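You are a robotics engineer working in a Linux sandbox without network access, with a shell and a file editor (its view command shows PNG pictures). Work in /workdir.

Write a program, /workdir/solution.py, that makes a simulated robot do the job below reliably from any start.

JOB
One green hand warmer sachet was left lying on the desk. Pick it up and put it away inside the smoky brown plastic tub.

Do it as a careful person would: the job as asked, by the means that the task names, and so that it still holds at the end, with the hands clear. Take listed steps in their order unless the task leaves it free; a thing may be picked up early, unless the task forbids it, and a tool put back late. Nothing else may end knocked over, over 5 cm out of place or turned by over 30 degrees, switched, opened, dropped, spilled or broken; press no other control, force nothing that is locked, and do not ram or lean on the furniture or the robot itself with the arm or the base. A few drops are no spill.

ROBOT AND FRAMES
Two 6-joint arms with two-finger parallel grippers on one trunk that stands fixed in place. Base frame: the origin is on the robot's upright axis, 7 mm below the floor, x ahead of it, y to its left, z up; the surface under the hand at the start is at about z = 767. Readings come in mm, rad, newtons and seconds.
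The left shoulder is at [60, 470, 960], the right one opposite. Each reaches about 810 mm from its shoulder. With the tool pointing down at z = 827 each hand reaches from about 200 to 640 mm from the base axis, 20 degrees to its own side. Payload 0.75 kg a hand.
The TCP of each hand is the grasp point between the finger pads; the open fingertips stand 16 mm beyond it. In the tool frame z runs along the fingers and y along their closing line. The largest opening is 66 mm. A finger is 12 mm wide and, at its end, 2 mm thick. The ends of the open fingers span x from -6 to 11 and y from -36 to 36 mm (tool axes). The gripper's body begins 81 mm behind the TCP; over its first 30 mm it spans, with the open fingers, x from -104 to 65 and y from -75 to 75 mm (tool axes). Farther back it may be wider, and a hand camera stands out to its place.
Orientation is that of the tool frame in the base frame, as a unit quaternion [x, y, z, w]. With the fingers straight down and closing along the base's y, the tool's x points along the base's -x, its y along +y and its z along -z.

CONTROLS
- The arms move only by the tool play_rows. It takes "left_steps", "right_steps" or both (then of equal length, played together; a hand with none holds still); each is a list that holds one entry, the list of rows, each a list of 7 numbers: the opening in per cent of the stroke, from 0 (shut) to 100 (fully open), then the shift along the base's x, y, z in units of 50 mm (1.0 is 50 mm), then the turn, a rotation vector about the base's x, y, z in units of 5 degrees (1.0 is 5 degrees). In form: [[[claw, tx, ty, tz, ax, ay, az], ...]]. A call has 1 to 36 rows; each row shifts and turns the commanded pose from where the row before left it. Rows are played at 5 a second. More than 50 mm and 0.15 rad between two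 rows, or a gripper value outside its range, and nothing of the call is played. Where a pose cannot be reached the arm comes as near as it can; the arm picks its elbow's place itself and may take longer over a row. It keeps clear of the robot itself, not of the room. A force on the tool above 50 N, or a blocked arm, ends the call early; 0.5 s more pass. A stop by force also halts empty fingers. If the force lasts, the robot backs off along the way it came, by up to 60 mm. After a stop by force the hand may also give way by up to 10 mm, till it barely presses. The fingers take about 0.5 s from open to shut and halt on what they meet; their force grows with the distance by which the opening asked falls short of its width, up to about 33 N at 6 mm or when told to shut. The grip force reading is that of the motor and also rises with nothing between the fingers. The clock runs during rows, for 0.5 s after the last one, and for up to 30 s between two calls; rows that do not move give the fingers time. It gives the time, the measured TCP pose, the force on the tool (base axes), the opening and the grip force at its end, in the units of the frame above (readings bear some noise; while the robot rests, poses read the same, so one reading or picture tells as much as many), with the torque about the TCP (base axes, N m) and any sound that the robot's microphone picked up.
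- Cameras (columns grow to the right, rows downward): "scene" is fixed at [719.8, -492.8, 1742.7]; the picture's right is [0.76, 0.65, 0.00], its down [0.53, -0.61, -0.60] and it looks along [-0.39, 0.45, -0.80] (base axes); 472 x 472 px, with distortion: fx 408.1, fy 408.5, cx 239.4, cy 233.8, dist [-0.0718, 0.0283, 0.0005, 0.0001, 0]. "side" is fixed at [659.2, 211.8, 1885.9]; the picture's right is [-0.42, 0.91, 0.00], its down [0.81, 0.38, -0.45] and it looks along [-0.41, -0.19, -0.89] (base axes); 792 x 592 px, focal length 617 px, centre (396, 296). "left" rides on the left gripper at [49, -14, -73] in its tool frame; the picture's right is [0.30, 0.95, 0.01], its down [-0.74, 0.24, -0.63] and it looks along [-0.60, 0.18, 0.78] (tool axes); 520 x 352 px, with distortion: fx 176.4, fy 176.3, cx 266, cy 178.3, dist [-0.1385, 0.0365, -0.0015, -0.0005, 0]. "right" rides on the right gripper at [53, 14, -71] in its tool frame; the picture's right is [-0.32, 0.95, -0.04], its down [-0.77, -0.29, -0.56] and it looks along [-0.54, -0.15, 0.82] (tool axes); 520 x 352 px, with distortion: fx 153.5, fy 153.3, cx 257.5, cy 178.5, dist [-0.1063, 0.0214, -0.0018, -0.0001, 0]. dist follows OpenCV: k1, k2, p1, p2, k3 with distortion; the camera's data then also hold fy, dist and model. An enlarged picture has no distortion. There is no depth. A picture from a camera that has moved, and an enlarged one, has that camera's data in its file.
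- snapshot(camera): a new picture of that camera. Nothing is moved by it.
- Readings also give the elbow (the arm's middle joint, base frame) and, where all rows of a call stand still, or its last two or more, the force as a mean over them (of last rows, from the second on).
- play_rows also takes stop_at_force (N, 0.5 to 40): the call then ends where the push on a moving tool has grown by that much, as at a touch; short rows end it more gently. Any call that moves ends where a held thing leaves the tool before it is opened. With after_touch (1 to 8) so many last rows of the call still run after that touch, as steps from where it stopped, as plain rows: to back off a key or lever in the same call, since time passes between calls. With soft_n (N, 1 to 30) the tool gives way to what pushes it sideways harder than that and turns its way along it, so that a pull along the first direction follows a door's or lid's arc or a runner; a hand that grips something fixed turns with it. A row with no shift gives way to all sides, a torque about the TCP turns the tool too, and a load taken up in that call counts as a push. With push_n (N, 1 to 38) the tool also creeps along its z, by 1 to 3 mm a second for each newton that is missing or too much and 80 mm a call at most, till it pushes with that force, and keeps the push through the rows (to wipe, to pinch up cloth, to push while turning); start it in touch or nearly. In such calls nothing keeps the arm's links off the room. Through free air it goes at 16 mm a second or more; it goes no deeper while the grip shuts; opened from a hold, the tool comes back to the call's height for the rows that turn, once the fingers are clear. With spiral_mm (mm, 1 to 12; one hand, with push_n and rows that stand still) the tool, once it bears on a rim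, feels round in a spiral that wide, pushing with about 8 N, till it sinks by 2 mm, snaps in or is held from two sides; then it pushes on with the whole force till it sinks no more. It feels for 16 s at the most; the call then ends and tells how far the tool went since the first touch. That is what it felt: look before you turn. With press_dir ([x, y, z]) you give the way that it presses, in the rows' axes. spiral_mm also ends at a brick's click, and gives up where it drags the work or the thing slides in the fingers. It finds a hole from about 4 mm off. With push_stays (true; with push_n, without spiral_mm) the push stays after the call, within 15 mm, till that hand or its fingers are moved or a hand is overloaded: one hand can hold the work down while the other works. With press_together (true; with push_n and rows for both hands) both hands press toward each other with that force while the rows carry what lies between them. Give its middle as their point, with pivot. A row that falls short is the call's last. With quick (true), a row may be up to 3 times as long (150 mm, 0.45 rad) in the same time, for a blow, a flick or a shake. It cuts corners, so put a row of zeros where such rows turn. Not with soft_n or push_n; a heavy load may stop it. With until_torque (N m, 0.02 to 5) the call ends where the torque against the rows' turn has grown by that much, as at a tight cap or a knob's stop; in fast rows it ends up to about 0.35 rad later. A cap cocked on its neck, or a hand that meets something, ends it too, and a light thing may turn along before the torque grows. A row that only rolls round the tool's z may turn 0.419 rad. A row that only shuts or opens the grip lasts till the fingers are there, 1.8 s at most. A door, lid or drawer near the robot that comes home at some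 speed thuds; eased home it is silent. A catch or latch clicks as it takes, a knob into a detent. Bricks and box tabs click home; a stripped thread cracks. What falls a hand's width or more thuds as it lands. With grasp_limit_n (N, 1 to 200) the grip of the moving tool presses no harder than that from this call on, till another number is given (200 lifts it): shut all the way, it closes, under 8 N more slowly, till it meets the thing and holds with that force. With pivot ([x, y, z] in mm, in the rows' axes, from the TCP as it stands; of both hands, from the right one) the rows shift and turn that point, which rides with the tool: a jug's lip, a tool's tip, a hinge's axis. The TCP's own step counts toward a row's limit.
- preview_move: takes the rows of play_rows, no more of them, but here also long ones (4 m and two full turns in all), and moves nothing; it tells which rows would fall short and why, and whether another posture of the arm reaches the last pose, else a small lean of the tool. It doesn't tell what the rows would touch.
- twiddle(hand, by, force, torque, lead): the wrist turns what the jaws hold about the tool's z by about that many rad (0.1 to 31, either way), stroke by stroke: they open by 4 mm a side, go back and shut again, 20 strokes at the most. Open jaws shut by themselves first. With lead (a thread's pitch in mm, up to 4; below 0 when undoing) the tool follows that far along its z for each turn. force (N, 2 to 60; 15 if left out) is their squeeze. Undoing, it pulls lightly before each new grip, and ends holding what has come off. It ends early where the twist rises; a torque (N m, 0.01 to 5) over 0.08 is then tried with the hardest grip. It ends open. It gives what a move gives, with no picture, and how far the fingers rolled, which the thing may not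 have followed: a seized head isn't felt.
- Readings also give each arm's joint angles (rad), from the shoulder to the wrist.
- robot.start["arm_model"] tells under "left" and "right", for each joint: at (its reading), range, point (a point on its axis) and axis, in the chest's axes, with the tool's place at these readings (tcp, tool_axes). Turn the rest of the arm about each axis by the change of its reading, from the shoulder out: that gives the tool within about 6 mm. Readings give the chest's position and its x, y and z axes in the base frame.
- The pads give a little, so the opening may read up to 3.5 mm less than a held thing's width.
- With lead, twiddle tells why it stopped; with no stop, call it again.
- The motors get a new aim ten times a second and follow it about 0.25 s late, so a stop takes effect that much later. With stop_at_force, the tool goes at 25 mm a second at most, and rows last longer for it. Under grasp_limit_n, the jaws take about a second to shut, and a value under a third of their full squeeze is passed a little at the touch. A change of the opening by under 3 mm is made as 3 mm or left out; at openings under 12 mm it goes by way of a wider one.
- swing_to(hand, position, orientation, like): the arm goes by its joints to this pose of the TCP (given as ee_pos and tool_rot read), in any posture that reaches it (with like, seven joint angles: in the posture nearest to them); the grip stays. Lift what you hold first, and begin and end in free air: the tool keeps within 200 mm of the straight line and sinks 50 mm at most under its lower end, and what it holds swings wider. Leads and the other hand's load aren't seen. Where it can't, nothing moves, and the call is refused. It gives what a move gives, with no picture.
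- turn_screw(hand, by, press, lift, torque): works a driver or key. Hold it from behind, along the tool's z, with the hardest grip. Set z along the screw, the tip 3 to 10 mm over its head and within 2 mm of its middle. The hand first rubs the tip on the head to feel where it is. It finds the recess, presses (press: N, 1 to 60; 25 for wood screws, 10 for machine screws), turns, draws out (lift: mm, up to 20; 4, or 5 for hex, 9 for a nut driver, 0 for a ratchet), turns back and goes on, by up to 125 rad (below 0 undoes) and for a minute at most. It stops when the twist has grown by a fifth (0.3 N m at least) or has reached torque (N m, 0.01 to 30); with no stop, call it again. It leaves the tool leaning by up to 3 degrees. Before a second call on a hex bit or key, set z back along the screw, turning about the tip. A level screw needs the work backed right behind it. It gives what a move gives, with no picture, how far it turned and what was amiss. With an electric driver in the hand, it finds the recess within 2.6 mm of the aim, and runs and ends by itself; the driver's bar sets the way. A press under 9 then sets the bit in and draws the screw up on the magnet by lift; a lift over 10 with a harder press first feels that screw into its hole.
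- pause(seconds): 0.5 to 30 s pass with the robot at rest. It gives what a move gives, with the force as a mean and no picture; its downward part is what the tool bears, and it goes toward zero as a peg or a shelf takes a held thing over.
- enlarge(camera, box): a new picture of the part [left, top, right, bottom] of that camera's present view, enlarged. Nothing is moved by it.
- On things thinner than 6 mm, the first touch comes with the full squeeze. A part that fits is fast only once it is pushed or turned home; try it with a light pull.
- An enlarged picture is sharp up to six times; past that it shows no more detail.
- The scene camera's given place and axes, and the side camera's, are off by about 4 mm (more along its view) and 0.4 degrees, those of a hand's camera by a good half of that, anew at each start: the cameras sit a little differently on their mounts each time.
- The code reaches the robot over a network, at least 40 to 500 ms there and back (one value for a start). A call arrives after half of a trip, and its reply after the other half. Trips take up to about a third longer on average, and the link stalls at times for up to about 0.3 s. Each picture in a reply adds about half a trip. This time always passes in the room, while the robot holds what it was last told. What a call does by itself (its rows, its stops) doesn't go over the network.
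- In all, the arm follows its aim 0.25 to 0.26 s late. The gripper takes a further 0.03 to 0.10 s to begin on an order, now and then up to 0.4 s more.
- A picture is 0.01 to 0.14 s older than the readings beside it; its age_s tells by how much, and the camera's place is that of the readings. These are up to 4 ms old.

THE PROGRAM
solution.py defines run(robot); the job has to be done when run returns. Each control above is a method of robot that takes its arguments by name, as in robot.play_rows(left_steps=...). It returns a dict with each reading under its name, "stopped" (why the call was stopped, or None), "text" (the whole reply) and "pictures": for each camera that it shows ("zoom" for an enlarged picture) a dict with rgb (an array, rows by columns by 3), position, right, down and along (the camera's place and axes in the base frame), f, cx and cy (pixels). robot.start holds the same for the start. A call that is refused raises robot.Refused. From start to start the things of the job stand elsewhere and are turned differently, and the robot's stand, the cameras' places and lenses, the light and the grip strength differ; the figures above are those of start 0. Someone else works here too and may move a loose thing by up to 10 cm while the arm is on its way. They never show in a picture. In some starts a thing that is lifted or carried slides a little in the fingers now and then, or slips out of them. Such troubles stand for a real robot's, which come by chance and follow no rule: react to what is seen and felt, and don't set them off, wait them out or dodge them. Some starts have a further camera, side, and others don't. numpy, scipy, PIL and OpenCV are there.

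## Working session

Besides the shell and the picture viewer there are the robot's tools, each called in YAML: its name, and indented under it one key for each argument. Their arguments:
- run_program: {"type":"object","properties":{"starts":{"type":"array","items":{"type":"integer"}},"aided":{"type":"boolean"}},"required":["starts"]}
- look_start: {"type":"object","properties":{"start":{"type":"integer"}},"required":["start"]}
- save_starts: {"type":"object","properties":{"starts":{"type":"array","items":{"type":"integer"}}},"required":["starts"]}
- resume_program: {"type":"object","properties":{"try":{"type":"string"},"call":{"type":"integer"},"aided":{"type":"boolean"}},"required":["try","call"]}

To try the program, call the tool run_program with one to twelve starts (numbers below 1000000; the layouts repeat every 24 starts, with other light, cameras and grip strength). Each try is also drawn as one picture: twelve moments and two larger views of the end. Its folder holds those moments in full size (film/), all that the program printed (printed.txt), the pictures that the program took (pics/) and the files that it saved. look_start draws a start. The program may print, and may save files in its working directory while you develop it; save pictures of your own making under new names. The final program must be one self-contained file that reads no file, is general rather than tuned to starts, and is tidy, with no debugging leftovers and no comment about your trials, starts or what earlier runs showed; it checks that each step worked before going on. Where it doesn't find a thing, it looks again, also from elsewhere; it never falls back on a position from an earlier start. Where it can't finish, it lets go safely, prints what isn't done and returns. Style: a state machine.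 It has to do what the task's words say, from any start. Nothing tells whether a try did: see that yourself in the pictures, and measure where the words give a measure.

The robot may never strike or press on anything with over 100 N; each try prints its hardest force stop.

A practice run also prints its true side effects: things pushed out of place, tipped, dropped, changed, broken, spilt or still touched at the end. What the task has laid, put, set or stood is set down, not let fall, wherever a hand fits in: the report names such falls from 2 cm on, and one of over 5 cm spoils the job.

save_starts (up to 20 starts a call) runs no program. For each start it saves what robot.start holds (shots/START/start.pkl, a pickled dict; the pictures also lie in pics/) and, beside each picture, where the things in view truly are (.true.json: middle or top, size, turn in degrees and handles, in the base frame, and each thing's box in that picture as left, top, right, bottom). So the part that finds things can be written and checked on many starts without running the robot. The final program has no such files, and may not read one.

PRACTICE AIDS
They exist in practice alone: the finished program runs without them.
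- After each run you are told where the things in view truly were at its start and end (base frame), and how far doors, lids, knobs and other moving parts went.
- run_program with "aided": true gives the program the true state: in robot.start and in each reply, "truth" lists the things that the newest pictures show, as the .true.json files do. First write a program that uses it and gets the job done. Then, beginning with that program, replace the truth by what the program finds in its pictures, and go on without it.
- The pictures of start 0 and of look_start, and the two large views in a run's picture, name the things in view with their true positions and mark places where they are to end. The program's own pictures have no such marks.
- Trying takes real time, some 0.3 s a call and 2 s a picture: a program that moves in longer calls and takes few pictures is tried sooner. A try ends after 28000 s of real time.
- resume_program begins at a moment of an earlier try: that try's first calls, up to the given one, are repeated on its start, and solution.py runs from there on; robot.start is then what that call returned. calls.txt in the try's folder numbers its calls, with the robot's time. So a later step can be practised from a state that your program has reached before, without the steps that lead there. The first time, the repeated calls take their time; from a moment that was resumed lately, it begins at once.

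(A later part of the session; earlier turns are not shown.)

run_program:
  starts: [420,421,422,423,424,425,426,427,428,429,430,431]
  aided: true

```text
start 420: the program ran to its end; ended at 74 s after 47 calls; force stops 0; side effects: none; picture: runs/051_start420/film.png
truly, at the start (base frame, mm): hand warmer sachet middle [401.0, -529.0, 759.0], turned 140.0 degrees; smoky brown tub middle [337.0, -221.0, 817.0], turned 23.0 degrees; mug middle [532.0, -391.0, 803.0], turned -159.0 degrees; lid middle [688.0, -363.0, 966.0], turned -87.0 degrees; desk fan vanes middle [730.0, -630.0, 1021.0], turned to 0.0 degrees (shut 0.0, open 180.0); water bottle middle [688.0, -363.0, 862.0], turned -87.0 degrees
truly, at the end (base frame, mm): hand warmer sachet middle [358.0, -213.0, 766.0]; smoky brown tub middle [337.0, -221.0, 817.0], turned 23.0 degrees; mug middle [532.0, -391.0, 803.0], turned -159.0 degrees
truly, parts that move: desk fan vanes turns from 0 (shut) to 180 (open) degrees: 0 at the start, 0 to 0 on the way, 0 at the end; side unit top drawer slides from 0 (shut) to 360 (open) mm: 43.3 at the start, 43.3 to 43.3 on the way, 43.3 at the end; desk fan speed dial turns from 0 (shut) to 120 (open) degrees: 0 at the start, 0 to 0 on the way, 0 at the end; desk lamp switch slides from 0 (shut) to 2 (open) mm: -0 at the start, -0 to -0 on the way, -0 at the end
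Done: the sachet lies in the tub.
sur cho R app ali tou pin lif car aim ent low 34 rel dra 0.01 0.02 ver

start 421: the program ran to its end; ended at 95 s after 78 calls; force stops 0; side effects: none; picture: runs/051_start421/film.png
truly, at the start (base frame, mm): hand warmer sachet middle [551.0, -186.0, 755.0], turned -103.0 degrees; smoky brown tub middle [386.0, 12.0, 813.0], turned 136.0 degrees
truly, at the end (base frame, mm): hand warmer sachet middle [389.0, 18.0, 761.0]; smoky brown tub middle [386.0, 12.0, 813.0], turned 136.0 degrees
truly, parts that move: side unit top drawer slides from 0 (shut) to 360 (open) mm: 0 at the start, 0 to 0 on the way, 0 at the end; desk fan speed dial turns from 0 (shut) to 120 (open) degrees: 0 at the start, 0 to 0 on the way, 0 at the end; side unit middle drawer slides from 0 (shut) to 360 (open) mm: 0 at the start, 0 to 0 on the way, 0 at the end
Done: the sachet lies in the tub.
sur cho R app ali tou pin lif ! bac sur cho R app ali tou pin lif car aim ent low 34 rel dra 0.02 0.08 ver

start 422: the program ran to its end; ended at 170 s after 111 calls; force stops 0; side effects: hand warmer sachet was let fall 2 cm into its place; picture: runs/051_start422/film.png
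truly, at the start (base frame, mm): hand warmer sachet middle [610.0, -140.0, 767.0], turned -171.0 degrees; smoky brown tub middle [517.0, 51.0, 825.0], turned -141.0 degrees
truly, at the end (base frame, mm): hand warmer sachet middle [553.0, 74.0, 774.0]; smoky brown tub middle [524.0, 56.0, 825.0], turned -141.0 degrees
truly, parts that move: side unit top drawer slides from 0 (shut) to 360 (open) mm: 0 at the start, 0 to 0 on the way, 0 at the end; side unit middle drawer slides from 0 (shut) to 360 (open) mm: 0 at the start, 0 to 0 on the way, 0 at the end; desk fan speed dial turns from 0 (shut) to 120 (open) degrees: 0 at the start, 0 to 0 on the way, 0 at the end
Done: the sachet lies in the tub.
sur cho R app ali tou pin lif car ! bac sur cho R app ali tou pin lif ! bac sur cho R app ali tou pin lif car aim ent low 55 rel dra 0.13 0.00 ver

start 423: the program ran to its end; ended at 169 s after 124 calls; force stops 0; side effects: none; picture: runs/051_start423/film.png
truly, at the start (base frame, mm): hand warmer sachet middle [559.0, -177.0, 773.0], turned 160.0 degrees; smoky brown tub middle [424.0, -4.0, 830.0], turned 140.0 degrees
truly, at the end (base frame, mm): hand warmer sachet middle [618.0, -188.0, 774.0]; smoky brown tub middle [433.0, 1.0, 830.0], turned 141.0 degrees
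truly, parts that move: side unit top drawer slides from 0 (shut) to 360 (open) mm: 0 at the start, 0 to 0 on the way, 0 at the end; desk fan speed dial turns from 0 (shut) to 120 (open) degrees: 0 at the start, 0 to 0 on the way, 0 at the end; side unit middle drawer slides from 0 (shut) to 360 (open) mm: 54.7 at the start, 54.7 to 54.7 on the way, 54.7 at the end; desk fan vanes turns from 0 (shut) to 180 (open) degrees: 0 at the start, 0 to 0 on the way, 0 at the end
Not done: the sachet is not known to be in the tub; the sachet is caught on a finger.
sur cho R app ali cho R app ali tou pin lif car aim ent low 34 rel dra 0.66 ! rel dra 0.58 ! rel dra 0.62 ! rel dra 0.51 ! rel dra 0.61 ! rel dra 0.51 !

start 424: the program ran to its end; ended at 116 s after 86 calls; force stops 0; side effects: none; picture: runs/051_start424/film.png
truly, at the start (base frame, mm): hand warmer sachet middle [648.0, -113.0, 754.0], turned 29.0 degrees; smoky brown tub middle [471.0, 46.0, 812.0], turned 57.0 degrees; lid middle [757.0, 183.0, 961.0], turned -98.0 degrees
truly, at the end (base frame, mm): hand warmer sachet middle [494.0, 79.0, 762.0]; smoky brown tub middle [477.0, 54.0, 812.0], turned 57.0 degrees
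truly, parts that move: side unit top drawer slides from 0 (shut) to 360 (open) mm: 0 at the start, 0 to 0 on the way, 0 at the end; desk fan speed dial turns from 0 (shut) to 120 (open) degrees: 0 at the start, 0 to 0 on the way, 0 at the end; desk fan vanes turns from 0 (shut) to 180 (open) degrees: 0 at the start, 0 to 0 on the way, 0 at the end; side unit middle drawer slides from 0 (shut) to 360 (open) mm: 0 at the start, 0 to 0 on the way, 0 at the end; desk lamp switch slides from 0 (shut) to 2 (open) mm: -0 at the start, -0 to -0 on the way, -0 at the end
Done: the sachet lies in the tub.
sur cho R app ali tou pin lif car aim ent low 28 rel dra 0.29 ! rel dra 0.29 ! rel dra 0.26 ! rel dra 0.01 0.00 ver

start 425: the program ran to its end; ended at 68 s after 55 calls; force stops 0; side effects: none; picture: runs/051_start425/film.png
truly, at the start (base frame, mm): hand warmer sachet middle [517.0, -37.0, 758.0], turned -50.0 degrees; smoky brown tub middle [384.0, 66.0, 816.0], turned 40.0 degrees
truly, at the end (base frame, mm): hand warmer sachet middle [409.0, 85.0, 766.0]; smoky brown tub middle [384.0, 66.0, 816.0], turned 40.0 degrees
truly, parts that move: side unit top drawer slides from 0 (shut) to 360 (open) mm: 0 at the start, 0 to 0 on the way, 0 at the end; side unit middle drawer slides from 0 (shut) to 360 (open) mm: 0 at the start, 0 to 0 on the way, 0 at the end; desk fan speed dial turns from 0 (shut) to 120 (open) degrees: 0 at the start, 0 to 0 on the way, 0 at the end; desk lamp switch slides from 0 (shut) to 2 (open) mm: -0 at the start, -0 to -0 on the way, -0 at the end
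Done: the sachet lies in the tub.
sur cho R app ali tou pin lif car aim ent low 27 rel dra 0.13 0.02 ver

start 426: the program ran to its end; ended at 77 s after 54 calls; force stops 0; side effects: none; picture: runs/051_start426/film.png
truly, at the start (base frame, mm): hand warmer sachet middle [489.0, -120.0, 755.0], turned -37.0 degrees; smoky brown tub middle [406.0, 71.0, 813.0], turned -121.0 degrees
truly, at the end (base frame, mm): hand warmer sachet middle [425.0, 89.0, 761.0]; smoky brown tub middle [406.0, 71.0, 813.0], turned -121.0 degrees
truly, parts that move: side unit top drawer slides from 0 (shut) to 360 (open) mm: 55 at the start, 55 to 55 on the way, 55 at the end; desk fan speed dial turns from 0 (shut) to 120 (open) degrees: 0 at the start, 0 to 0 on the way, 0 at the end; side unit middle drawer slides from 0 (shut) to 360 (open) mm: 61.4 at the start, 61.4 to 61.4 on the way, 61.4 at the end; desk lamp switch slides from 0 (shut) to 2 (open) mm: -0 at the start, -0 to -0 on the way, -0 at the end
Done: the sachet lies in the tub.
sur cho R app ali tou pin lif car aim ent low 29 rel dra 0.03 0.00 ver

start 427: the program ran to its end; ended at 64 s after 58 calls; force stops 0; side effects: none; picture: runs/051_start427/film.png
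truly, at the start (base frame, mm): hand warmer sachet middle [579.0, -206.0, 762.0], turned -87.0 degrees; smoky brown tub middle [443.0, 48.0, 820.0], turned -139.0 degrees
truly, at the end (base frame, mm): hand warmer sachet middle [463.0, 71.0, 769.0]; smoky brown tub middle [443.0, 48.0, 820.0], turned -139.0 degrees
truly, parts that move: side unit top drawer slides from 0 (shut) to 360 (open) mm: 0 at the start, 0 to 0 on the way, 0 at the end; side unit middle drawer slides from 0 (shut) to 360 (open) mm: 0 at the start, 0 to 0 on the way, 0 at the end; desk lamp switch slides from 0 (shut) to 2 (open) mm: -0 at the start, -0 to -0 on the way, -0 at the end
Done: the sachet lies in the tub.
sur cho R app ali tou pin lif car aim ent low 32 rel dra 0.03 0.08 ver

start 428: the program ran to its end; ended at 71 s after 55 calls; force stops 0; side effects: none; picture: runs/051_start428/film.png
truly, at the start (base frame, mm): hand warmer sachet middle [524.0, -55.0, 769.0], turned -59.0 degrees; smoky brown tub middle [397.0, 123.0, 826.0], turned -135.0 degrees
truly, at the end (base frame, mm): hand warmer sachet middle [442.0, 162.0, 785.0]; smoky brown tub middle [398.0, 124.0, 826.0], turned -135.0 degrees
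truly, parts that move: side unit top drawer slides from 0 (shut) to 360 (open) mm: 0 at the start, 0 to 0 on the way, 0 at the end; side unit middle drawer slides from 0 (shut) to 360 (open) mm: 32.2 at the start, 32.2 to 32.2 on the way, 32.2 at the end
Done: the sachet lies in the tub.
sur cho R app ali tou pin lif car aim ent low 45 rel dra 0.01 0.04 ver

start 429: the program ran to its end; ended at 147 s after 117 calls; force stops 0; side effects: none; picture: runs/051_start429/film.png
truly, at the start (base frame, mm): hand warmer sachet middle [609.0, -107.0, 773.0], turned 59.0 degrees; smoky brown tub middle [355.0, 100.0, 830.0], turned 42.0 degrees
truly, at the end (base frame, mm): hand warmer sachet middle [368.0, 134.0, 781.0]; smoky brown tub middle [354.0, 102.0, 830.0], turned 42.0 degrees; desk lamp middle [605.0, 392.0, 997.0], turned -38.0 degrees
truly, parts that move: side unit top drawer slides from 0 (shut) to 360 (open) mm: 0 at the start, 0 to 0 on the way, 0 at the end; desk fan speed dial turns from 0 (shut) to 120 (open) degrees: 0 at the start, 0 to 0 on the way, 0 at the end; side unit middle drawer slides from 0 (shut) to 360 (open) mm: 0 at the start, 0 to 0 on the way, 0 at the end; desk fan vanes turns from 0 (shut) to 180 (open) degrees: 0 at the start, 0 to 0 on the way, 0 at the end; desk lamp switch slides from 0 (shut) to 2 (open) mm: -0 at the start, -0 to -0 on the way, -0 at the end
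Done: the sachet lies in the tub.
sur cho R app ali tou pin lif car ! bac sur cho R app ali tou pin lif car aim ent low 29 rel dra 0.39 ! rel dra 0.45 ! rel dra 0.57 ! rel dra 0.01 0.03 ver

start 430: the program ran to its end; ended at 76 s after 56 calls; force stops 0; side effects: none; picture: runs/051_start430/film.png
truly, at the start (base frame, mm): hand warmer sachet middle [634.0, -131.0, 772.0], turned -23.0 degrees; smoky brown tub middle [478.0, 21.0, 830.0], turned 125.0 degrees
truly, at the end (base frame, mm): hand warmer sachet middle [479.0, 14.0, 794.0]; smoky brown tub middle [473.0, 17.0, 830.0], turned 124.0 degrees
truly, parts that move: side unit top drawer slides from 0 (shut) to 360 (open) mm: 0 at the start, 0 to 0 on the way, 0 at the end; desk fan speed dial turns from 0 (shut) to 120 (open) degrees: 0 at the start, 0 to 0 on the way, 0 at the end; side unit middle drawer slides from 0 (shut) to 360 (open) mm: 0 at the start, 0 to 0 on the way, 0 at the end; desk fan vanes turns from 0 (shut) to 180 (open) degrees: 0 at the start, 0 to 0 on the way, 0 at the end
Done: the sachet lies in the tub.
sur cho R app ali tou pin lif car aim ent low 31 rel dra 0.06 0.03 ver

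start 431: the program ran to its end; ended at 106 s after 76 calls; force stops 0; side effects: none; picture: runs/051_start431/film.png
truly, at the start (base frame, mm): hand warmer sachet middle [599.0, -51.0, 763.0], turned 132.0 degrees; smoky brown tub middle [401.0, 91.0, 821.0], turned 51.0 degrees; lid middle [723.0, 208.0, 970.0], turned -61.0 degrees
truly, at the end (base frame, mm): hand warmer sachet middle [419.0, 132.0, 778.0]; smoky brown tub middle [406.0, 108.0, 821.0], turned 51.0 degrees
truly, parts that move: side unit top drawer slides from 0 (shut) to 360 (open) mm: 0 at the start, 0 to 0 on the way, 0 at the end; desk fan speed dial turns from 0 (shut) to 120 (open) degrees: 0 at the start, 0 to 0 on the way, 0 at the end; desk fan vanes turns from 0 (shut) to 180 (open) degrees: 0 at the start, 0 to 0 on the way, 0 at the end; side unit middle drawer slides from 0 (shut) to 360 (open) mm: 0 at the start, 0 to 0 on the way, 0 at the end; desk lamp switch slides from 0 (shut) to 2 (open) mm: -0 at the start, -0 to -0 on the way, -0 at the end
Done: the sachet lies in the tub.
sur cho R app ali tou pin lif car aim ent low 32 rel dra 0.53 ! rel dra 0.55 ! rel dra 0.10 0.06 ver
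```

```bash
cd /workdir && ls runs | tail -15 && wc -l src/*.py && cat src/a_head.py src/e_job.py
```

```text
048_start419
049_start415
050_start415
051_start420
051_start421
051_start422
051_start423
051_start424
051_start425
051_start426
051_start427
051_start428
051_start429
051_start430
051_start431
   82 src/a_head.py
  257 src/b_vision.py
  191 src/c_arm.py
  117 src/d_plan.py
  334 src/e_job.py
  981 total
"""Put the green hand warmer sachet into the smoky brown tub.

The sachet is wider than the gripper but soft, so a fold of it is pinched up. It is
carried hanging, and lowered onto the tub's floor before the fingers open.
Lengths are in mm, in the base frame unless said otherwise.
"""
from collections import Counter, namedtuple
from enum import Enum

import cv2
import numpy as np
from scipy.spatial.transform import Rotation as Rot

UP = np.array([0.0, 0.0, 1.0])
DESK_GUESS = 760.0                  # a desk's usual height; replaced by touch
SACHET_SIZE = (118.0, 82.0)
SACHET_THICKNESS = 4.0              # as pressed by the fingertips
TUB_HEIGHT = 122.0
TUB_RIM = (116.0, 77.0, 26.0)       # half length, half width, corner radius
TUB_MOUTH = (110.0, 72.0, 22.0)
TUB_FOOT = (92.0, 54.0, 18.0)
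TUB_HANDLES = (127.0, 42.0, 4.0)


# ---------------------------------------------------------------- geometry

class Pose(namedtuple("Pose", "p R")):
    """A frame, given by its origin and its rotation."""

    def to_base(self, points):
        return self.R.apply(points) + self.p

    def to_local(self, points):
        return self.R.inv().apply(np.asarray(points) - self.p)

    def shifted(self, step):
        return Pose(self.p + step, self.R)

    def at_height(self, z):
        return Pose(np.r_[self.p[:2], z], self.R)

    def turned(self, turn, pivot):
        return Pose(pivot + turn.apply(self.p - pivot), turn * self.R)


def unit(v):
    return np.asarray(v, float) / max(np.linalg.norm(v), 1e-9)


def level(v):
    return np.asarray(v, float) * [1, 1, 0]


def about_z(angle):
    return Rot.from_rotvec(np.multiply.outer(angle, UP))


def heading(v):
    return np.arctan2(v[1], v[0])


def grid(*axes):
    return np.stack(np.meshgrid(*axes, indexing="ij"), -1).reshape(-1, len(axes)).astype(float)


def rounded_outline(half_length, half_width, radius):
    a = np.radians(np.add.outer([0, 90, 180, 270], np.linspace(0.1, 89.9, 7))).ravel()
    ring = np.c_[np.cos(a), np.sin(a)]
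    return np.sign(ring) * [half_length - radius, half_width - radius] + radius * ring


def rounded_distance(x, y, half_length, half_width, radius):
    """Signed distance from a rounded rectangle, negative inside."""
    qx, qy = abs(x) - half_length + radius, abs(y) - half_width + radius
    outside = np.hypot(np.maximum(qx, 0), np.maximum(qy, 0))
    return outside + np.minimum(np.maximum(qx, qy), 0) - radius


def hull(points):
    """Convex hull of 2-D points, counter-clockwise."""
    return cv2.convexHull(np.ascontiguousarray(points, np.float32))[:, 0]



# ----------------------------------------------------------- state machine

State = Enum("State", "SURVEY LOOK_AROUND CHOOSE_ARM APPROACH ALIGN TOUCH PINCH LIFT "
                      "CARRY AIM ENTER LOWER RELEASE DRAW_OUT VERIFY BACK_OFF GIVE_UP DONE")
PATIENCE = {State.SURVEY: 14, State.LOOK_AROUND: 6, State.APPROACH: 16, State.TOUCH: 14,
            State.PINCH: 8, State.CARRY: 7, State.RELEASE: 6, State.VERIFY: 6}
LOOKOUTS = ((0, 220), (50, 380), (25, 290))     # bearing and distance from each shoulder
PRESS = {"push_n": 7, "press_dir": [0, 0, -1]}
HOLD_GAP = 8.0              # between the fingers, which the springy fold fills
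HOLD_FORCE = 6              # N, for a fold too thin for that
TUB_FOUND = 0.25            # least score of a tub that is searched for
TUB_SEEN = 0.15             # and of one where it is expected, half hidden by the hand
ROUGH = (9, 9, 4, 0.06, 0.06, 0.12)     # doubt of the tub's pose from the hand: shift and turn
FINE = (3, 3, 2, 0.018, 0.018, 0.022)
CAUTION = 0.003
HIGHEST_RELEASE = 100.0
TRAVEL_HEIGHT = 210.0       # of the fingertips over the desk: the hanging sachet clears the rim


class Job:
    """What is known so far, and one method for each state that returns the next state."""

    def __init__(self, robot):
        self.robot = robot
        self.arms = [Arm(robot, side) for side in ("right", "left")]
        self.cameras = [name for name in ("scene", "side") if name in robot.start["pictures"]]
        self.visits = Counter()
        self.desk = DESK_GUESS
        self.sachet = self.expected = self.tub = self.grasp = self.place = None
        self.sightings = {}     # of the tub, by fixed camera
        self.missed_ends = []
        self.trouble = "it could not be taken hold of"

    def run(self):
        state = State.SURVEY
        while state is not State.DONE:
            self.visits[state] += 1
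            if self.visits[state] > PATIENCE.get(state, 50):
                state = State.GIVE_UP
            try:
                state = getattr(self, state.name.lower())()
            except self.robot.Refused as refusal:
                self.trouble = f"the robot refused a call ({refusal})"
                state = State.GIVE_UP if state is State.BACK_OFF else State.BACK_OFF

    # What the states share

    def fail(self, trouble, then=State.BACK_OFF):
        self.trouble = trouble
        return then

    def look(self, camera):
        return View(self.robot.snapshot(camera=camera)["pictures"][camera])

    def fixed_views(self):
        return {camera: self.look(camera) for camera in self.cameras}

    def find_sachet(self, *views, anywhere=False):
        return likeliest_sachet(views, self.desk + SACHET_THICKNESS, self.expected, anywhere)

    def find_tub(self, views):
        """Search the views, given by camera, for the tub; False if none shows it."""
        found = {camera: search_tub(view, self.desk) for camera, view in views.items()}
        best = max(found.values(), key=lambda sighting: sighting.score)
        self.sightings = {camera: tub for camera, (tub, score) in found.items()
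                          if camera in self.cameras and score >= TUB_FOUND
                          and np.linalg.norm(tub.p - best.pose.p) < 40}
        if best.score >= TUB_FOUND:
            self.tub = best.pose
        return best.score >= TUB_FOUND

    def tub_moved(self, *hand_views):
        seen = [(self.look(camera), tub) for camera, tub in self.sightings.items()]
        seen += [(view, self.tub) for view in hand_views]
        return bool(seen) and tub_has_moved(seen)

    def sight_tub(self, view, spread):
        """Fit the tub in the hand's view and true up the hand by it; False if it is not there."""
        tub, score = fit_tub(view, self.tub, self.arm.pose.p, spread, CAUTION)
        if score >= TUB_SEEN:
            self.tub = self.arm.true_up(tub, view)
        return score >= TUB_SEEN

    def holding(self):
        """Whether the sachet hangs in the fingers. Where none is seen, they shut to feel for it."""
        arm = self.arm
        if arm.opening > HOLD_GAP:
            return False
        if green_at(arm.look(), arm.pose.p):
            return True
        arm.grip(0, 6, grasp_limit_n=HOLD_FORCE)
        return arm.width > 0.3

    def rise(self, height=TRAVEL_HEIGHT):
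        """Go straight up, until the readings show the fingertips that high over the desk."""
        target = self.arm.pose.at_height(self.desk + height)
        return self.arm.pose.p[2] > target.p[2] - 14 or any(
            self.arm.move(target, pace=16) for _ in range(3))

    def bring(self, then, *waypoints, pace=10):
        """Move the held sachet; give the state that follows."""
        self.expected = (self.arm.pose.p + waypoints[-1].p) / 2
        if not self.arm.move(*waypoints, pace=pace):
            return self.fail("the way into the tub is blocked")
        return then if self.holding() else self.fail("the sachet slipped out of the fingers")

    # The states

    def survey(self):
        """Find the sachet and the tub, with the hands' cameras where the fixed ones do not."""
        views = self.fixed_views()
        self.sachet = self.find_sachet(*views.values(), anywhere=True)
        tub_found = self.find_tub(views)
        if not (self.sachet and tub_found):
            views = {arm.side: arm.look() for arm in self.arms}
            self.sachet = self.sachet or self.find_sachet(*views.values(), anywhere=True)
            tub_found = tub_found or self.find_tub(views)
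        if not (self.sachet and tub_found):
            return self.fail(f"the {'sachet' if tub_found else 'tub'} was not found",
                             State.LOOK_AROUND)
        self.expected = self.sachet.centre
        return State.CHOOSE_ARM

    def look_around(self):
        """Take the hands elsewhere, which uncovers the desk and gives their cameras new views."""
        lookout = LOOKOUTS[(self.visits[State.LOOK_AROUND] - 1) % len(LOOKOUTS)]
        for arm in self.arms:
            arm.stand_by(*lookout)
        return State.SURVEY

    def choose_arm(self):
        """Give the job to the arm that does it best, and draw the other one back."""
        put_away, best = lies_in(self.tub, self.sachet), NO_PLAN
        for arm in self.arms:
            place, cost = plan_place(arm, self.tub)
            if place and not put_away:
                cost += plan_grasp(arm, self.sachet, self.tub, place, self.missed_ends).cost
            if cost < best.cost:
                best = Plan((arm, place), cost)
        if best is NO_PLAN:
            return self.fail("neither arm can get at both sachet and tub", State.LOOK_AROUND)
        self.arm, self.place = best.choice
        for arm in self.arms:
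            if arm is not self.arm:
                arm.stand_by()
        return State.VERIFY if put_away else State.APPROACH

    def approach(self):
        """Bring the hand's camera over the sachet."""
        arm = self.arm
        self.grasp = plan_grasp(arm, self.sachet, self.tub, self.place, self.missed_ends).choice
        if self.grasp is None:
            return self.fail("the sachet lies out of reach")
        near, arm.opening = viewpoint(self.grasp.pose), PINCH_OPENING
        if not arm.move(near.at_height(self.desk + TRAVEL_HEIGHT), near, tolerance=20):
            return self.fail("the way to the sachet is blocked")
        return State.ALIGN

    def align(self):
        """Bring the fingertips to just over the sachet, looking again after each move."""
        arm = self.arm
        for _ in range(3):
            patch, planned = self.find_sachet(arm.look()), self.grasp
            if patch is None or self.tub_moved():
                return self.fail("the sachet or the tub did not stay in place")
            self.sachet = patch.matched_to(self.sachet)
            self.expected = self.sachet.centre
            self.grasp = grasp_on(arm, self.sachet, planned.pose.R, planned.end)
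            shift = np.linalg.norm(level(self.grasp.pose.p - planned.pose.p))
            if shift + abs(self.grasp.shortfall - planned.shortfall) > 24:
                return State.CHOOSE_ARM if self.rise(TUB_HEIGHT + 50) else State.BACK_OFF
            target = self.grasp.pose.shifted(20 * UP)
            error = arm.pose.p - target.p
            if abs(error @ self.grasp.end) < 5 and np.linalg.norm(error) < 14:
                break
            if not arm.move(target.shifted(28 * UP), target, pace=10):
                return self.fail("the way to the sachet is blocked")
        return State.TOUCH

    def touch(self):
        """Sink until the fingertips bear, and see that both stand on the sachet."""
        arm = self.arm
        for attempt in range(6):
            height = arm.pose.p[2]
            arm.grip(PINCH_OPENING, 5, **PRESS)
            if arm.pose.p[2] < self.desk - 30:
                return self.fail("nothing was felt under the sachet")
            if attempt and height - arm.pose.p[2] < 1.2:
                break
        if arm.pose.p[2] > self.desk + 30:
            return self.fail("the hand bears on something beside the sachet")
        self.desk = arm.pose.p[2] - SACHET_THICKNESS
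        patch = self.find_sachet(arm.look())
        tips = arm.pose.to_base(np.outer([-0.5, 0.5], [0, PINCH_OPENING, 0]))
        if patch and (patch.depths(tips).min() > 2
                      or np.linalg.norm(patch.centre - arm.pose.p) < 15):
            return State.PINCH
        self.rise(70)
        return State.ALIGN

    def pinch(self):
        """Gather a fold firmly, then hold it lightly: a hard grip squeezes it out."""
        arm = self.arm
        arm.grip(12, 2, grasp_limit_n=200, **PRESS)
        if self.visits[State.PINCH] <= 2:
            arm.grip(HOLD_GAP, 3, **PRESS)
            return State.LIFT
        for _ in range(3):
            width = arm.width
            arm.grip(0, 3, grasp_limit_n=HOLD_FORCE, **PRESS)
            if arm.width < 5 or width - arm.width < 0.5:
                break
        return State.LIFT

    def lift(self):
        """Lift until the sachet clears the rim, and make sure that it has come along."""
        if self.rise() and self.holding():
            return State.CARRY
        self.missed_ends.append(self.grasp.end)
        return self.fail("the sachet did not stay in the fingers")

    def carry(self):
        """See where the tub stands now and take the sachet over it."""
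        arm = self.arm
        if self.visits[State.CARRY] > 1 or self.tub_moved():
            self.find_tub({arm.side: arm.look(), **self.fixed_views()})
            self.place = plan_place(arm, self.tub).choice
        if self.place is None:
            return self.fail("the tub stands out of reach")
        self.tub = self.tub.at_height(self.desk)
        return self.bring(State.AIM, self.place.at_height(self.desk + TRAVEL_HEIGHT), pace=18)

    def aim(self):
        """Measure the tub from the hand, and bring the fingertips down to the rim."""
        view = self.arm.look()
        if not self.sight_tub(view, ROUGH):
            return self.fail("the tub was not seen under the hand")
        self.place = plan_place(self.arm, self.tub, self.place, 8).choice
        if self.place is None or self.tub_moved(view):
            return self.fail("the tub did not stay in place")
        rim = self.place.at_height(max(self.desk + TUB_HEIGHT + 10, self.place.p[2]))
        return self.bring(State.ENTER, rim.shifted(55 * UP), rim, pace=12)

    def enter(self):
        """Measure the tub again from close by, and go half way down."""
        view = self.arm.look()
        self.sight_tub(view, FINE)
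        self.place = plan_place(self.arm, self.tub, self.place, 3).choice or self.place
        if self.tub_moved(view):
            return self.fail("the tub did not stay in place")
        if self.place.p[2] > self.desk + HIGHEST_RELEASE:
            return self.fail("the tub's floor is out of reach")
        half = (self.arm.pose.p[2] - self.place.p[2]) / 2 * UP
        return self.bring(State.LOWER, self.place.shifted(1.6 * half), self.place.shifted(half))

    def lower(self):
        """Sink until the sachet rests on the tub's floor, without bearing down on the tub."""
        if self.tub_moved():
            return self.fail("the tub did not stay in place")
        self.arm.move(self.place, pace=8, tolerance=6, tries=2)
        if np.linalg.norm(self.arm.pose.p - self.place.p) > 20:
            return self.fail("the hand did not get down into the tub")
        return State.RELEASE

    def release(self):
        """Open by degrees, so that the sachet unfolds where it rests."""
        for opening in (12, 22, 34, 46, RELEASE_OPENING):
            self.arm.grip(opening, 1, grasp_limit_n=200)
        self.expected = self.tub.p
        return State.DRAW_OUT

    def draw_out(self):
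        """Leave the tub, unless the sachet still follows a finger: then squeeze it off."""
        arm = self.arm
        low = self.place.shifted(10 * (self.visits[State.DRAW_OUT] - 1) * UP)
        for lift, opening in ((0, RELEASE_OPENING / 2), (50, RELEASE_OPENING)):
            self.rise(low.p[2] - self.desk + lift)
            before = arm.look()
            arm.grip(opening, 1)
            if green_shift(before, arm.look()) > 0.2:
                arm.move(low, pace=8)
                arm.grip(0, 5)
                return self.fail("the sachet is caught on a finger", State.RELEASE)
        return State.VERIFY if self.rise() else self.fail("the hand did not get out of the tub")

    def verify(self):
        """Look into the tub from above, then take the hand away."""
        arm = self.arm
        arm.move(self.place.at_height(self.desk + TRAVEL_HEIGHT + 20))
        view = arm.look()
        patch = self.find_sachet(view)
        tub, score = fit_tub(view, self.tub, arm.pose.p, ROUGH, CAUTION)
        arm.stand_by()
        if not (score >= TUB_SEEN and patch and lies_in(tub, patch)):
            return self.fail("the sachet was not seen in the tub", State.SURVEY)
        print("Done: the sachet lies in the tub.")
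        return State.DONE

    def back_off(self):
        """Get clear of everything; go on with the sachet in the hand, or look for it anew."""
        arm = self.arm
        if not self.holding():
            arm.grip(RELEASE_OPENING, 2, grasp_limit_n=200)
        if not self.rise():
            return self.fail("the hand is stuck", State.GIVE_UP)
        arm.skew = Rot.identity()
        if self.holding():
            return State.CARRY
        arm.stand_by()
        return State.SURVEY

    def give_up(self):
        """Lay a held sachet back where it was, take the hand away and say what is not done."""
        print(f"Not done: the sachet is not known to be in the tub; {self.trouble}.")
        arm = self.arm
        try:
            if self.holding() and self.rise():
                back = self.grasp.pose.at_height(self.desk + SET_DOWN_HEIGHT)
                while tub_clearance(self.tub, back.to_base(arm.body(RELEASE_OPENING))) < 15:
                    back = back.shifted(5 * unit(level(back.p - self.tub.p)))
                arm.move(back.at_height(self.desk + TRAVEL_HEIGHT), back, pace=14)
            arm.grip(RELEASE_OPENING, 4, grasp_limit_n=200)
            if self.rise():
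                arm.stand_by()
        except self.robot.Refused as refusal:
            print(f"The hand could not be taken away: {refusal}")
        return State.DONE


def run(robot):
    Job(robot).run()
```

```bash
cd /workdir && cat src/c_arm.py src/d_plan.py
```

```text
# -------------------------------------------------------------------- arms

DOWN = Rot.from_quat([0, 1, 0, 0])
TIP = np.array([2.5, 0.0, 16.0])        # middle of the fingertips, from the TCP
WRIST = np.array([-2.5, 0.0, -216.0])   # from the fingertips
LINK = 303.0                            # upper arm and forearm alike
REACH = 596.0                           # shoulder to wrist, short of a straight elbow
SAG = 35.0                              # the wrist hangs up to this far under its aim
ELBOW = 3                               # among the joint angles
STRAIGHT = 0.2                          # the elbow's angle with the arm straight
STROKE = 66.0


def tool_turn(yaw, lean):
    """Fingers down, turned by yaw about the vertical, then leaned by a level rotation vector."""
    return Rot.from_rotvec(lean) * about_z(yaw) * DOWN


def steps_along(path):
    """The TCP's shifts and turns from pose to pose, and a last step at rest."""
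    steps = []
    for a, b in zip(path, path[1:]):
        shift, turn = b.to_base(-TIP) - a.to_base(-TIP), (b.R * a.R.inv()).as_rotvec()
        parts = int(max(np.linalg.norm(shift) / 40, np.linalg.norm(turn) / 0.13)) + 1
        steps += [np.r_[shift, turn] / parts] * parts
    return steps + [np.zeros(6)]


class Arm:
    """One arm. Its poses are those of the fingertips, with the tool's axes."""

    def __init__(self, robot, side):
        self.robot, self.side, self.reading = robot, side, robot.start
        self.opening = STROKE
        self.skew = Rot.identity()      # the hand's true axes in the axes that are read
        self.aim = self.read_turn       # the commanded orientation
        self.shoulder = np.add(robot.start["chest position"],
                               robot.start["arm_model"][side]["point"][1])
        picture = robot.start["pictures"][side]
        self.camera = self.pose.to_local(picture["position"])
        self.gaze = self.pose.R.inv().apply(picture["along"])

    @property
    def read_turn(self):
        return Rot.from_quat(self.reading[self.side + "_tool_rot"])

    @property
    def pose(self):
        turn = self.read_turn
        return Pose(self.reading[self.side + "_ee_pos"] + turn.apply(TIP), turn * self.skew)

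    @property
    def joints(self):
        return np.array(self.reading[self.side + "_joint angles"])

    @property
    def width(self):
        return self.reading[self.side + "_width"]

    def look(self):
        view, hand = View(self.robot.snapshot(camera=self.side)["pictures"][self.side]), self.pose
        view.turn(hand.R * self.skew * hand.R.inv(), hand.p)
        return view

    def true_up(self, thing, view):
        """Correct hand and view by an upright thing that seems to lean; give its true pose."""
        hand, error = self.pose, Rot.from_rotvec(np.cross(thing.R.apply(UP), UP))
        self.skew = self.skew * hand.R.inv() * error * hand.R
        view.turn(error, hand.p)
        return thing.turned(error, hand.p)

    def body(self, opening):
        """Points on the outside of fingers, rail, wrist and both camera housings."""
        y = opening / 2
        edges = [([-8, y + 2, 0], [-32, y + 27, -71], 5), ([8, y + 2, 0], [31, y + 27, -71], 5),
                 ([-27, 75, -96], [26, 75, -96], 3), ([-27, 75, -118], [26, 75, -118], 3),
                 ([-29, 56, -96], [-37, 0, -96], 4), ([28, 56, -96], [34, 0, -96], 4),
                 ([-98, 26, -114], [-57, 26, -134], 4), ([-107, 26, -134], [-98, 0, -114], 2),
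                 ([26, 30, -120], [26, 30, -216], 4), ([-35, 30, -120], [-30, 30, -216], 4)]
        half = np.vstack([np.linspace(*edge) for edge in edges])
        housing = np.array([[7, 8, 0], [14, 8, -12], [-5, 8, -8]])
        return np.vstack([half, half * [1, -1, 1],
                          self.camera + housing, self.camera + housing * [1, -1, 1]])

    def outward(self, point):
        return unit(level(point - self.shoulder))

    def stretch(self, pose):
        return np.linalg.norm(pose.to_base(WRIST) + SAG * UP - self.shoulder)

    def reaches(self, tips, turn, reach=REACH):
        """Whether the wrist is within reach and bent enough to stay steerable."""
        wrist = np.atleast_2d(tips) + turn.apply(WRIST) + SAG * UP - self.shoulder
        far, flat = np.linalg.norm(wrist, axis=1), np.linalg.norm(wrist[:, :2], axis=1)
        forearm = np.arctan2(wrist[:, 2], flat) - np.arccos(np.minimum(far / (2 * LINK), 1))
        fingers = turn.apply(UP)
        bend = forearm - np.arctan2(fingers[2], wrist[:, :2] @ fingers[:2] / flat)
        return (far <= reach) & (flat > 170) & (bend > 0.3)

    def within_reach(self, pose):
        """The pose, leaned outward about the fingertips as far as the arm's length needs."""
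        step = Rot.from_rotvec(0.005 * np.cross(self.outward(pose.p), UP))
        for _ in range(240):
            if self.stretch(pose) <= REACH:
                break
            pose = Pose(pose.p, step * pose.R)
        return pose

    def coordinates(self, pose):
        """Position, yaw and lean; the yaw is kept within half a turn of the arm's own."""
        fingers = pose.R.apply(UP)
        lean = unit(np.cross(-UP, fingers)) * np.arccos(np.clip(-fingers[2], -1, 1))
        yaw = heading((Rot.from_rotvec(-lean) * pose.R).apply([-1, 0, 0]))
        own = heading(self.outward(pose.p))
        return np.r_[pose.p, own + (yaw - own + np.pi) % (2 * np.pi) - np.pi, lean]

    def roll(self, pose):
        return self.coordinates(pose)[3] - heading(self.outward(pose.p))

    def play(self, steps, **options):
        """Play steps (shift in mm, turn in rad); False if the robot stopped them.

        Rows turn the aim, not the hand that trails it, so their axes are set off by that lag.
        """
        for part in np.split(np.array(steps), range(36, len(steps), 36)):
            lag = self.aim * self.read_turn.inv()
            turns = lag.apply(part[:, 3:])
            claw = np.full(len(part), 100 * self.opening / STROKE)
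            rows = np.c_[claw, part[:, :3] / 50, np.degrees(turns) / 5]
            self.reading = self.robot.play_rows(**{self.side + "_steps": [rows.tolist()]}, **options)
            if self.reading["stopped"]:
                self.aim = self.read_turn
                return False
            for turn in turns:
                self.aim = Rot.from_rotvec(turn) * self.aim
            if "out of reach" in self.reading["text"]:
                self.aim = self.read_turn
        return True

    def grip(self, opening, rows=3, **options):
        self.opening = opening
        return self.play(np.zeros((rows, 6)), **options)

    def bend_elbow(self):
        """Free an elbow that has gone past straight: raise the arm, straighten it, then bend it."""
        hand, axis = self.pose, np.cross(UP, self.outward(self.pose.to_base(WRIST)))
        self.play(steps_along([hand.turned(Rot.from_rotvec(angle * axis), self.shoulder)
                               for angle in np.linspace(0, -0.35, 12)]))
        if self.pose.p[2] < hand.p[2] + 150:
            return
        self.play([np.r_[20 * unit(self.pose.to_base(WRIST) - self.shoulder), 0, 0, 0]] * 2)
        bent = self.pose.turned(Rot.from_rotvec(0.42 * axis), self.reading[self.side + "_elbow"])
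        self.aim = bent.R * self.skew.inv()
        self.reading = self.robot.swing_to(
            hand=self.side, position=bent.to_base(-TIP).tolist(),
            orientation=self.aim.as_quat().tolist(), like=(self.joints + np.eye(7)[ELBOW]).tolist())

    def move(self, *waypoints, pace=25.0, tolerance=14.0, tries=4):
        """Go through the waypoints at pace mm a row; False if the hand did not get there.

        The soft joints leave the hand short, and the robot stops when a light hold seems lost
        to it, so what remains of the path is played again.
        """
        path, marks = [], [self.coordinates(pose) for pose in (self.pose, *waypoints)]
        for a, b in zip(marks, marks[1:]):
            count = max(np.linalg.norm(b[:3] - a[:3]) / pace, np.linalg.norm(b[3:] - a[3:]) / 0.11)
            for c in np.linspace(a, b, int(count) + 2)[1:]:
                path.append(self.within_reach(Pose(c[:3], tool_turn(c[3], c[4:]))))
        for _ in range(tries + 8):
            played = self.play(steps_along([self.pose] + path))
            if self.joints[ELBOW] < STRAIGHT:
                self.bend_elbow()
                return False
            if not played and "held thing" not in self.reading["stopped"]:
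                return False
            tries -= played
            gaps = np.array([np.linalg.norm(pose.p - self.pose.p) for pose in path])
            angles = np.array([(pose.R * self.pose.R.inv()).magnitude() for pose in path])
            if played and gaps[-1] <= tolerance or tries == 0:
                break
            path = path[min(np.argmin(gaps + 40 * angles) + 1, len(path) - 1):]
        return gaps[-1] <= tolerance + 10

    def stand_by(self, bearing=0, distance=220):
        """Hold the hand high, that far from the shoulder and so many degrees toward the middle."""
        yaw = -np.sign(self.shoulder[1]) * np.radians(bearing)
        rest = Pose(self.shoulder + about_z(yaw).apply([distance, 0, 170]), tool_turn(yaw, [0, 0, 0]))
        self.skew = Rot.identity()
        if np.linalg.norm(self.pose.p - rest.p) > 50:
            self.move(self.pose.shifted(40 * UP), rest, pace=30, tolerance=45)


# ---------------------------------------------------------------- planning

PINCH_OPENING = 60.0
HEM = 12.0                  # how far inside the sachet's end the outer finger comes down
PINCH_TILT = 15             # degrees: the fingertips' corners catch the sachet best
RELEASE_OPENING = 60.0
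SET_DOWN_HEIGHT = 33.0      # of the fingertips, when the hanging end rests on the ground
ROLLS = np.arange(-160, 161, 10)

Grasp = namedtuple("Grasp", "pose end shortfall")   # end: the way to the sachet's pinched end
Plan = namedtuple("Plan", "choice cost")
NO_PLAN = Plan(None, np.inf)


def grasp_on(arm, patch, turn, end):
    """The pinch with both fingers on the sachet near one of its ends, or as close as reach allows."""
    offset = max(patch.edge(end, HEM) - PINCH_OPENING / 2, 0.0)
    pose = Pose(patch.centre + offset * end, turn)
    shortfall = max(arm.stretch(pose) + 8 - REACH, 0)
    return Grasp(pose.shifted(-shortfall * arm.outward(pose.p)), end, shortfall)


def viewpoint(pinch):
    """The pose as straight over a pinch as still lets the hand's camera see the whole sachet."""
    x, _, z = pinch.R.inv().apply(UP)
    return Pose(pinch.to_base([np.clip(-80 * x / z, -36, -21), 0, -80]), pinch.R)


def tub_clearance(tub, points):
    """The least distance of points from the tub, taken as a block as wide as its rim."""
    x, y, z = tub.to_local(points).T
    aside = np.minimum(rounded_distance(x, y, *TUB_RIM), rounded_distance(x, y, *TUB_HANDLES))
    return np.maximum(aside, z - TUB_HEIGHT).min()


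def crowding(pinch, body, tub):
    """The cost of coming close to desk or tub, on the whole way down to a pinch."""
    way = np.linspace(pinch.to_base(body), viewpoint(pinch).to_base(body), 3)
    from_tub = tub_clearance(tub, np.vstack(way))
    from_desk = pinch.R.apply(body[body[:, 2] < -60])[:, 2].min()
    if min(from_tub, from_desk) < 10:
        return np.inf
    return 0.08 * max(42 - from_tub, 0) ** 2 + 2 * max(30 - from_desk, 0)


def plan_grasp(arm, patch, tub, place, missed_ends):
    """The best reachable pinch: along the sachet, over bare desk and clear of the tub."""
    body, best = arm.body(PINCH_OPENING), NO_PLAN
    for roll in np.radians(ROLLS):
        yaw = heading(arm.outward(patch.centre)) + roll
        across, closing = about_z(yaw).apply([[1, 0, 0], [0, 1, 0]])
        for end in (closing, -closing):
            hold_cost = (0.35 * (patch.extent(across) + patch.extent(-across))
                         - 0.4 * min(patch.edge(end) + patch.extent(-end), SACHET_SIZE[0])
                         - 40 * bare_share(patch, patch.centre + patch.edge(end, HEM) * end)
                         + 5 * abs(roll - arm.roll(place))
                         + sum(12 * max(end @ missed, 0) ** 8 for missed in missed_ends))
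            for tilt in range(-50, 51, 5):
                grasp = grasp_on(arm, patch, tool_turn(yaw, np.radians(tilt) * closing), end)
                cost = hold_cost + 0.02 * (abs(tilt) - PINCH_TILT) ** 2 + 2 * grasp.shortfall
                if cost < best.cost and patch.depths(grasp.pose.p).min() > HEM:
                    cost += crowding(grasp.pose, body, tub)
                    if cost < best.cost and arm.reaches(*grasp.pose)[0]:
                        best = Plan(grasp, cost)
    return best


def lowest_heights(spots, points, margins):
    """How low the fingertips may sink at each spot with each margin to the tub (tub frame)."""
    x, y = spots[:, :1] + points[:, 0], spots[:, 1:] + points[:, 1]
    from_mouth = rounded_distance(x, y, *TUB_MOUTH)
    from_rim = rounded_distance(x, y, TUB_HANDLES[0], *TUB_RIM[1:])
    for margin in margins:
        ground = np.clip(((from_mouth + margin) / 19 + 1) * TUB_HEIGHT, 3, TUB_HEIGHT + margin)
        ground[from_rim > 2 * margin] = 2 * margin
        yield np.maximum((ground - points[:, 2]).max(1), SET_DOWN_HEIGHT)


def plan_place(arm, tub, like=None, leeway=0):
    """The reachable hand pose that takes the sachet to the tub's floor with most room to spare.

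    With like, the hand is turned by no more than leeway degrees from that pose.
    """
    if like is None:
        own = heading(arm.outward(tub.p))
        roll, out, aside = np.radians(grid(ROLLS, range(0, 57, 4), (-10, 0, 10))).T
        turns = tool_turn(own + roll, about_z(own).apply(np.c_[aside, -out, 0 * out]))
        squint = np.arccos(-turns.apply(arm.gaze)[:, 2].clip(-1, 1))
        efforts = (12 * np.hypot(out, aside) + 1.5 * abs(roll - arm.roll(arm.pose))
                   + 35 * np.maximum(squint - 0.7, 0))
    else:
        nudges = np.radians(grid(*[np.linspace(-leeway, leeway, 5)] * 3))
        turns = Rot.from_rotvec(nudges * [1, 1, 0.5]) * like.R
        efforts = 12 * np.linalg.norm(nudges, axis=1)
    body, sachet = arm.body(RELEASE_OPENING), grid((-48, 48), (-30, 30), [0])
    floor = grid(range(-66, 67, 6), range(-30, 31, 6), [SET_DOWN_HEIGHT])
    best = NO_PLAN
    for i in np.argsort(efforts):
        if efforts[i] > best.cost:
            break
        spots = floor[arm.reaches(tub.to_base(floor), turns[i], REACH + 6), :2]
        if len(spots) == 0:
            continue
        turn = tub.R.inv() * turns[i]
        heights = np.array([*lowest_heights(spots, turn.apply(body), (7, 13, 22))])
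        corners = spots[:, None] + turn.apply(sachet)[:, :2]
        overlap = rounded_distance(*corners.T, *TUB_FOOT).clip(0).max(0)
        tips = tub.to_base(np.c_[spots, heights[0]])
        costs = ([0.6, 0.5, 0.25] @ (heights - SET_DOWN_HEIGHT) + 0.3 * overlap
                 + 0.05 * np.linalg.norm(spots * [1, 2], axis=1) + efforts[i])
        costs[~arm.reaches(tips, turns[i], REACH - 15)] += 2
        costs[~arm.reaches(tips, turns[i])] = np.inf
        if costs.min() < best.cost:
            best = Plan(Pose(tips[costs.argmin()], turns[i]), costs.min())
    return best
```

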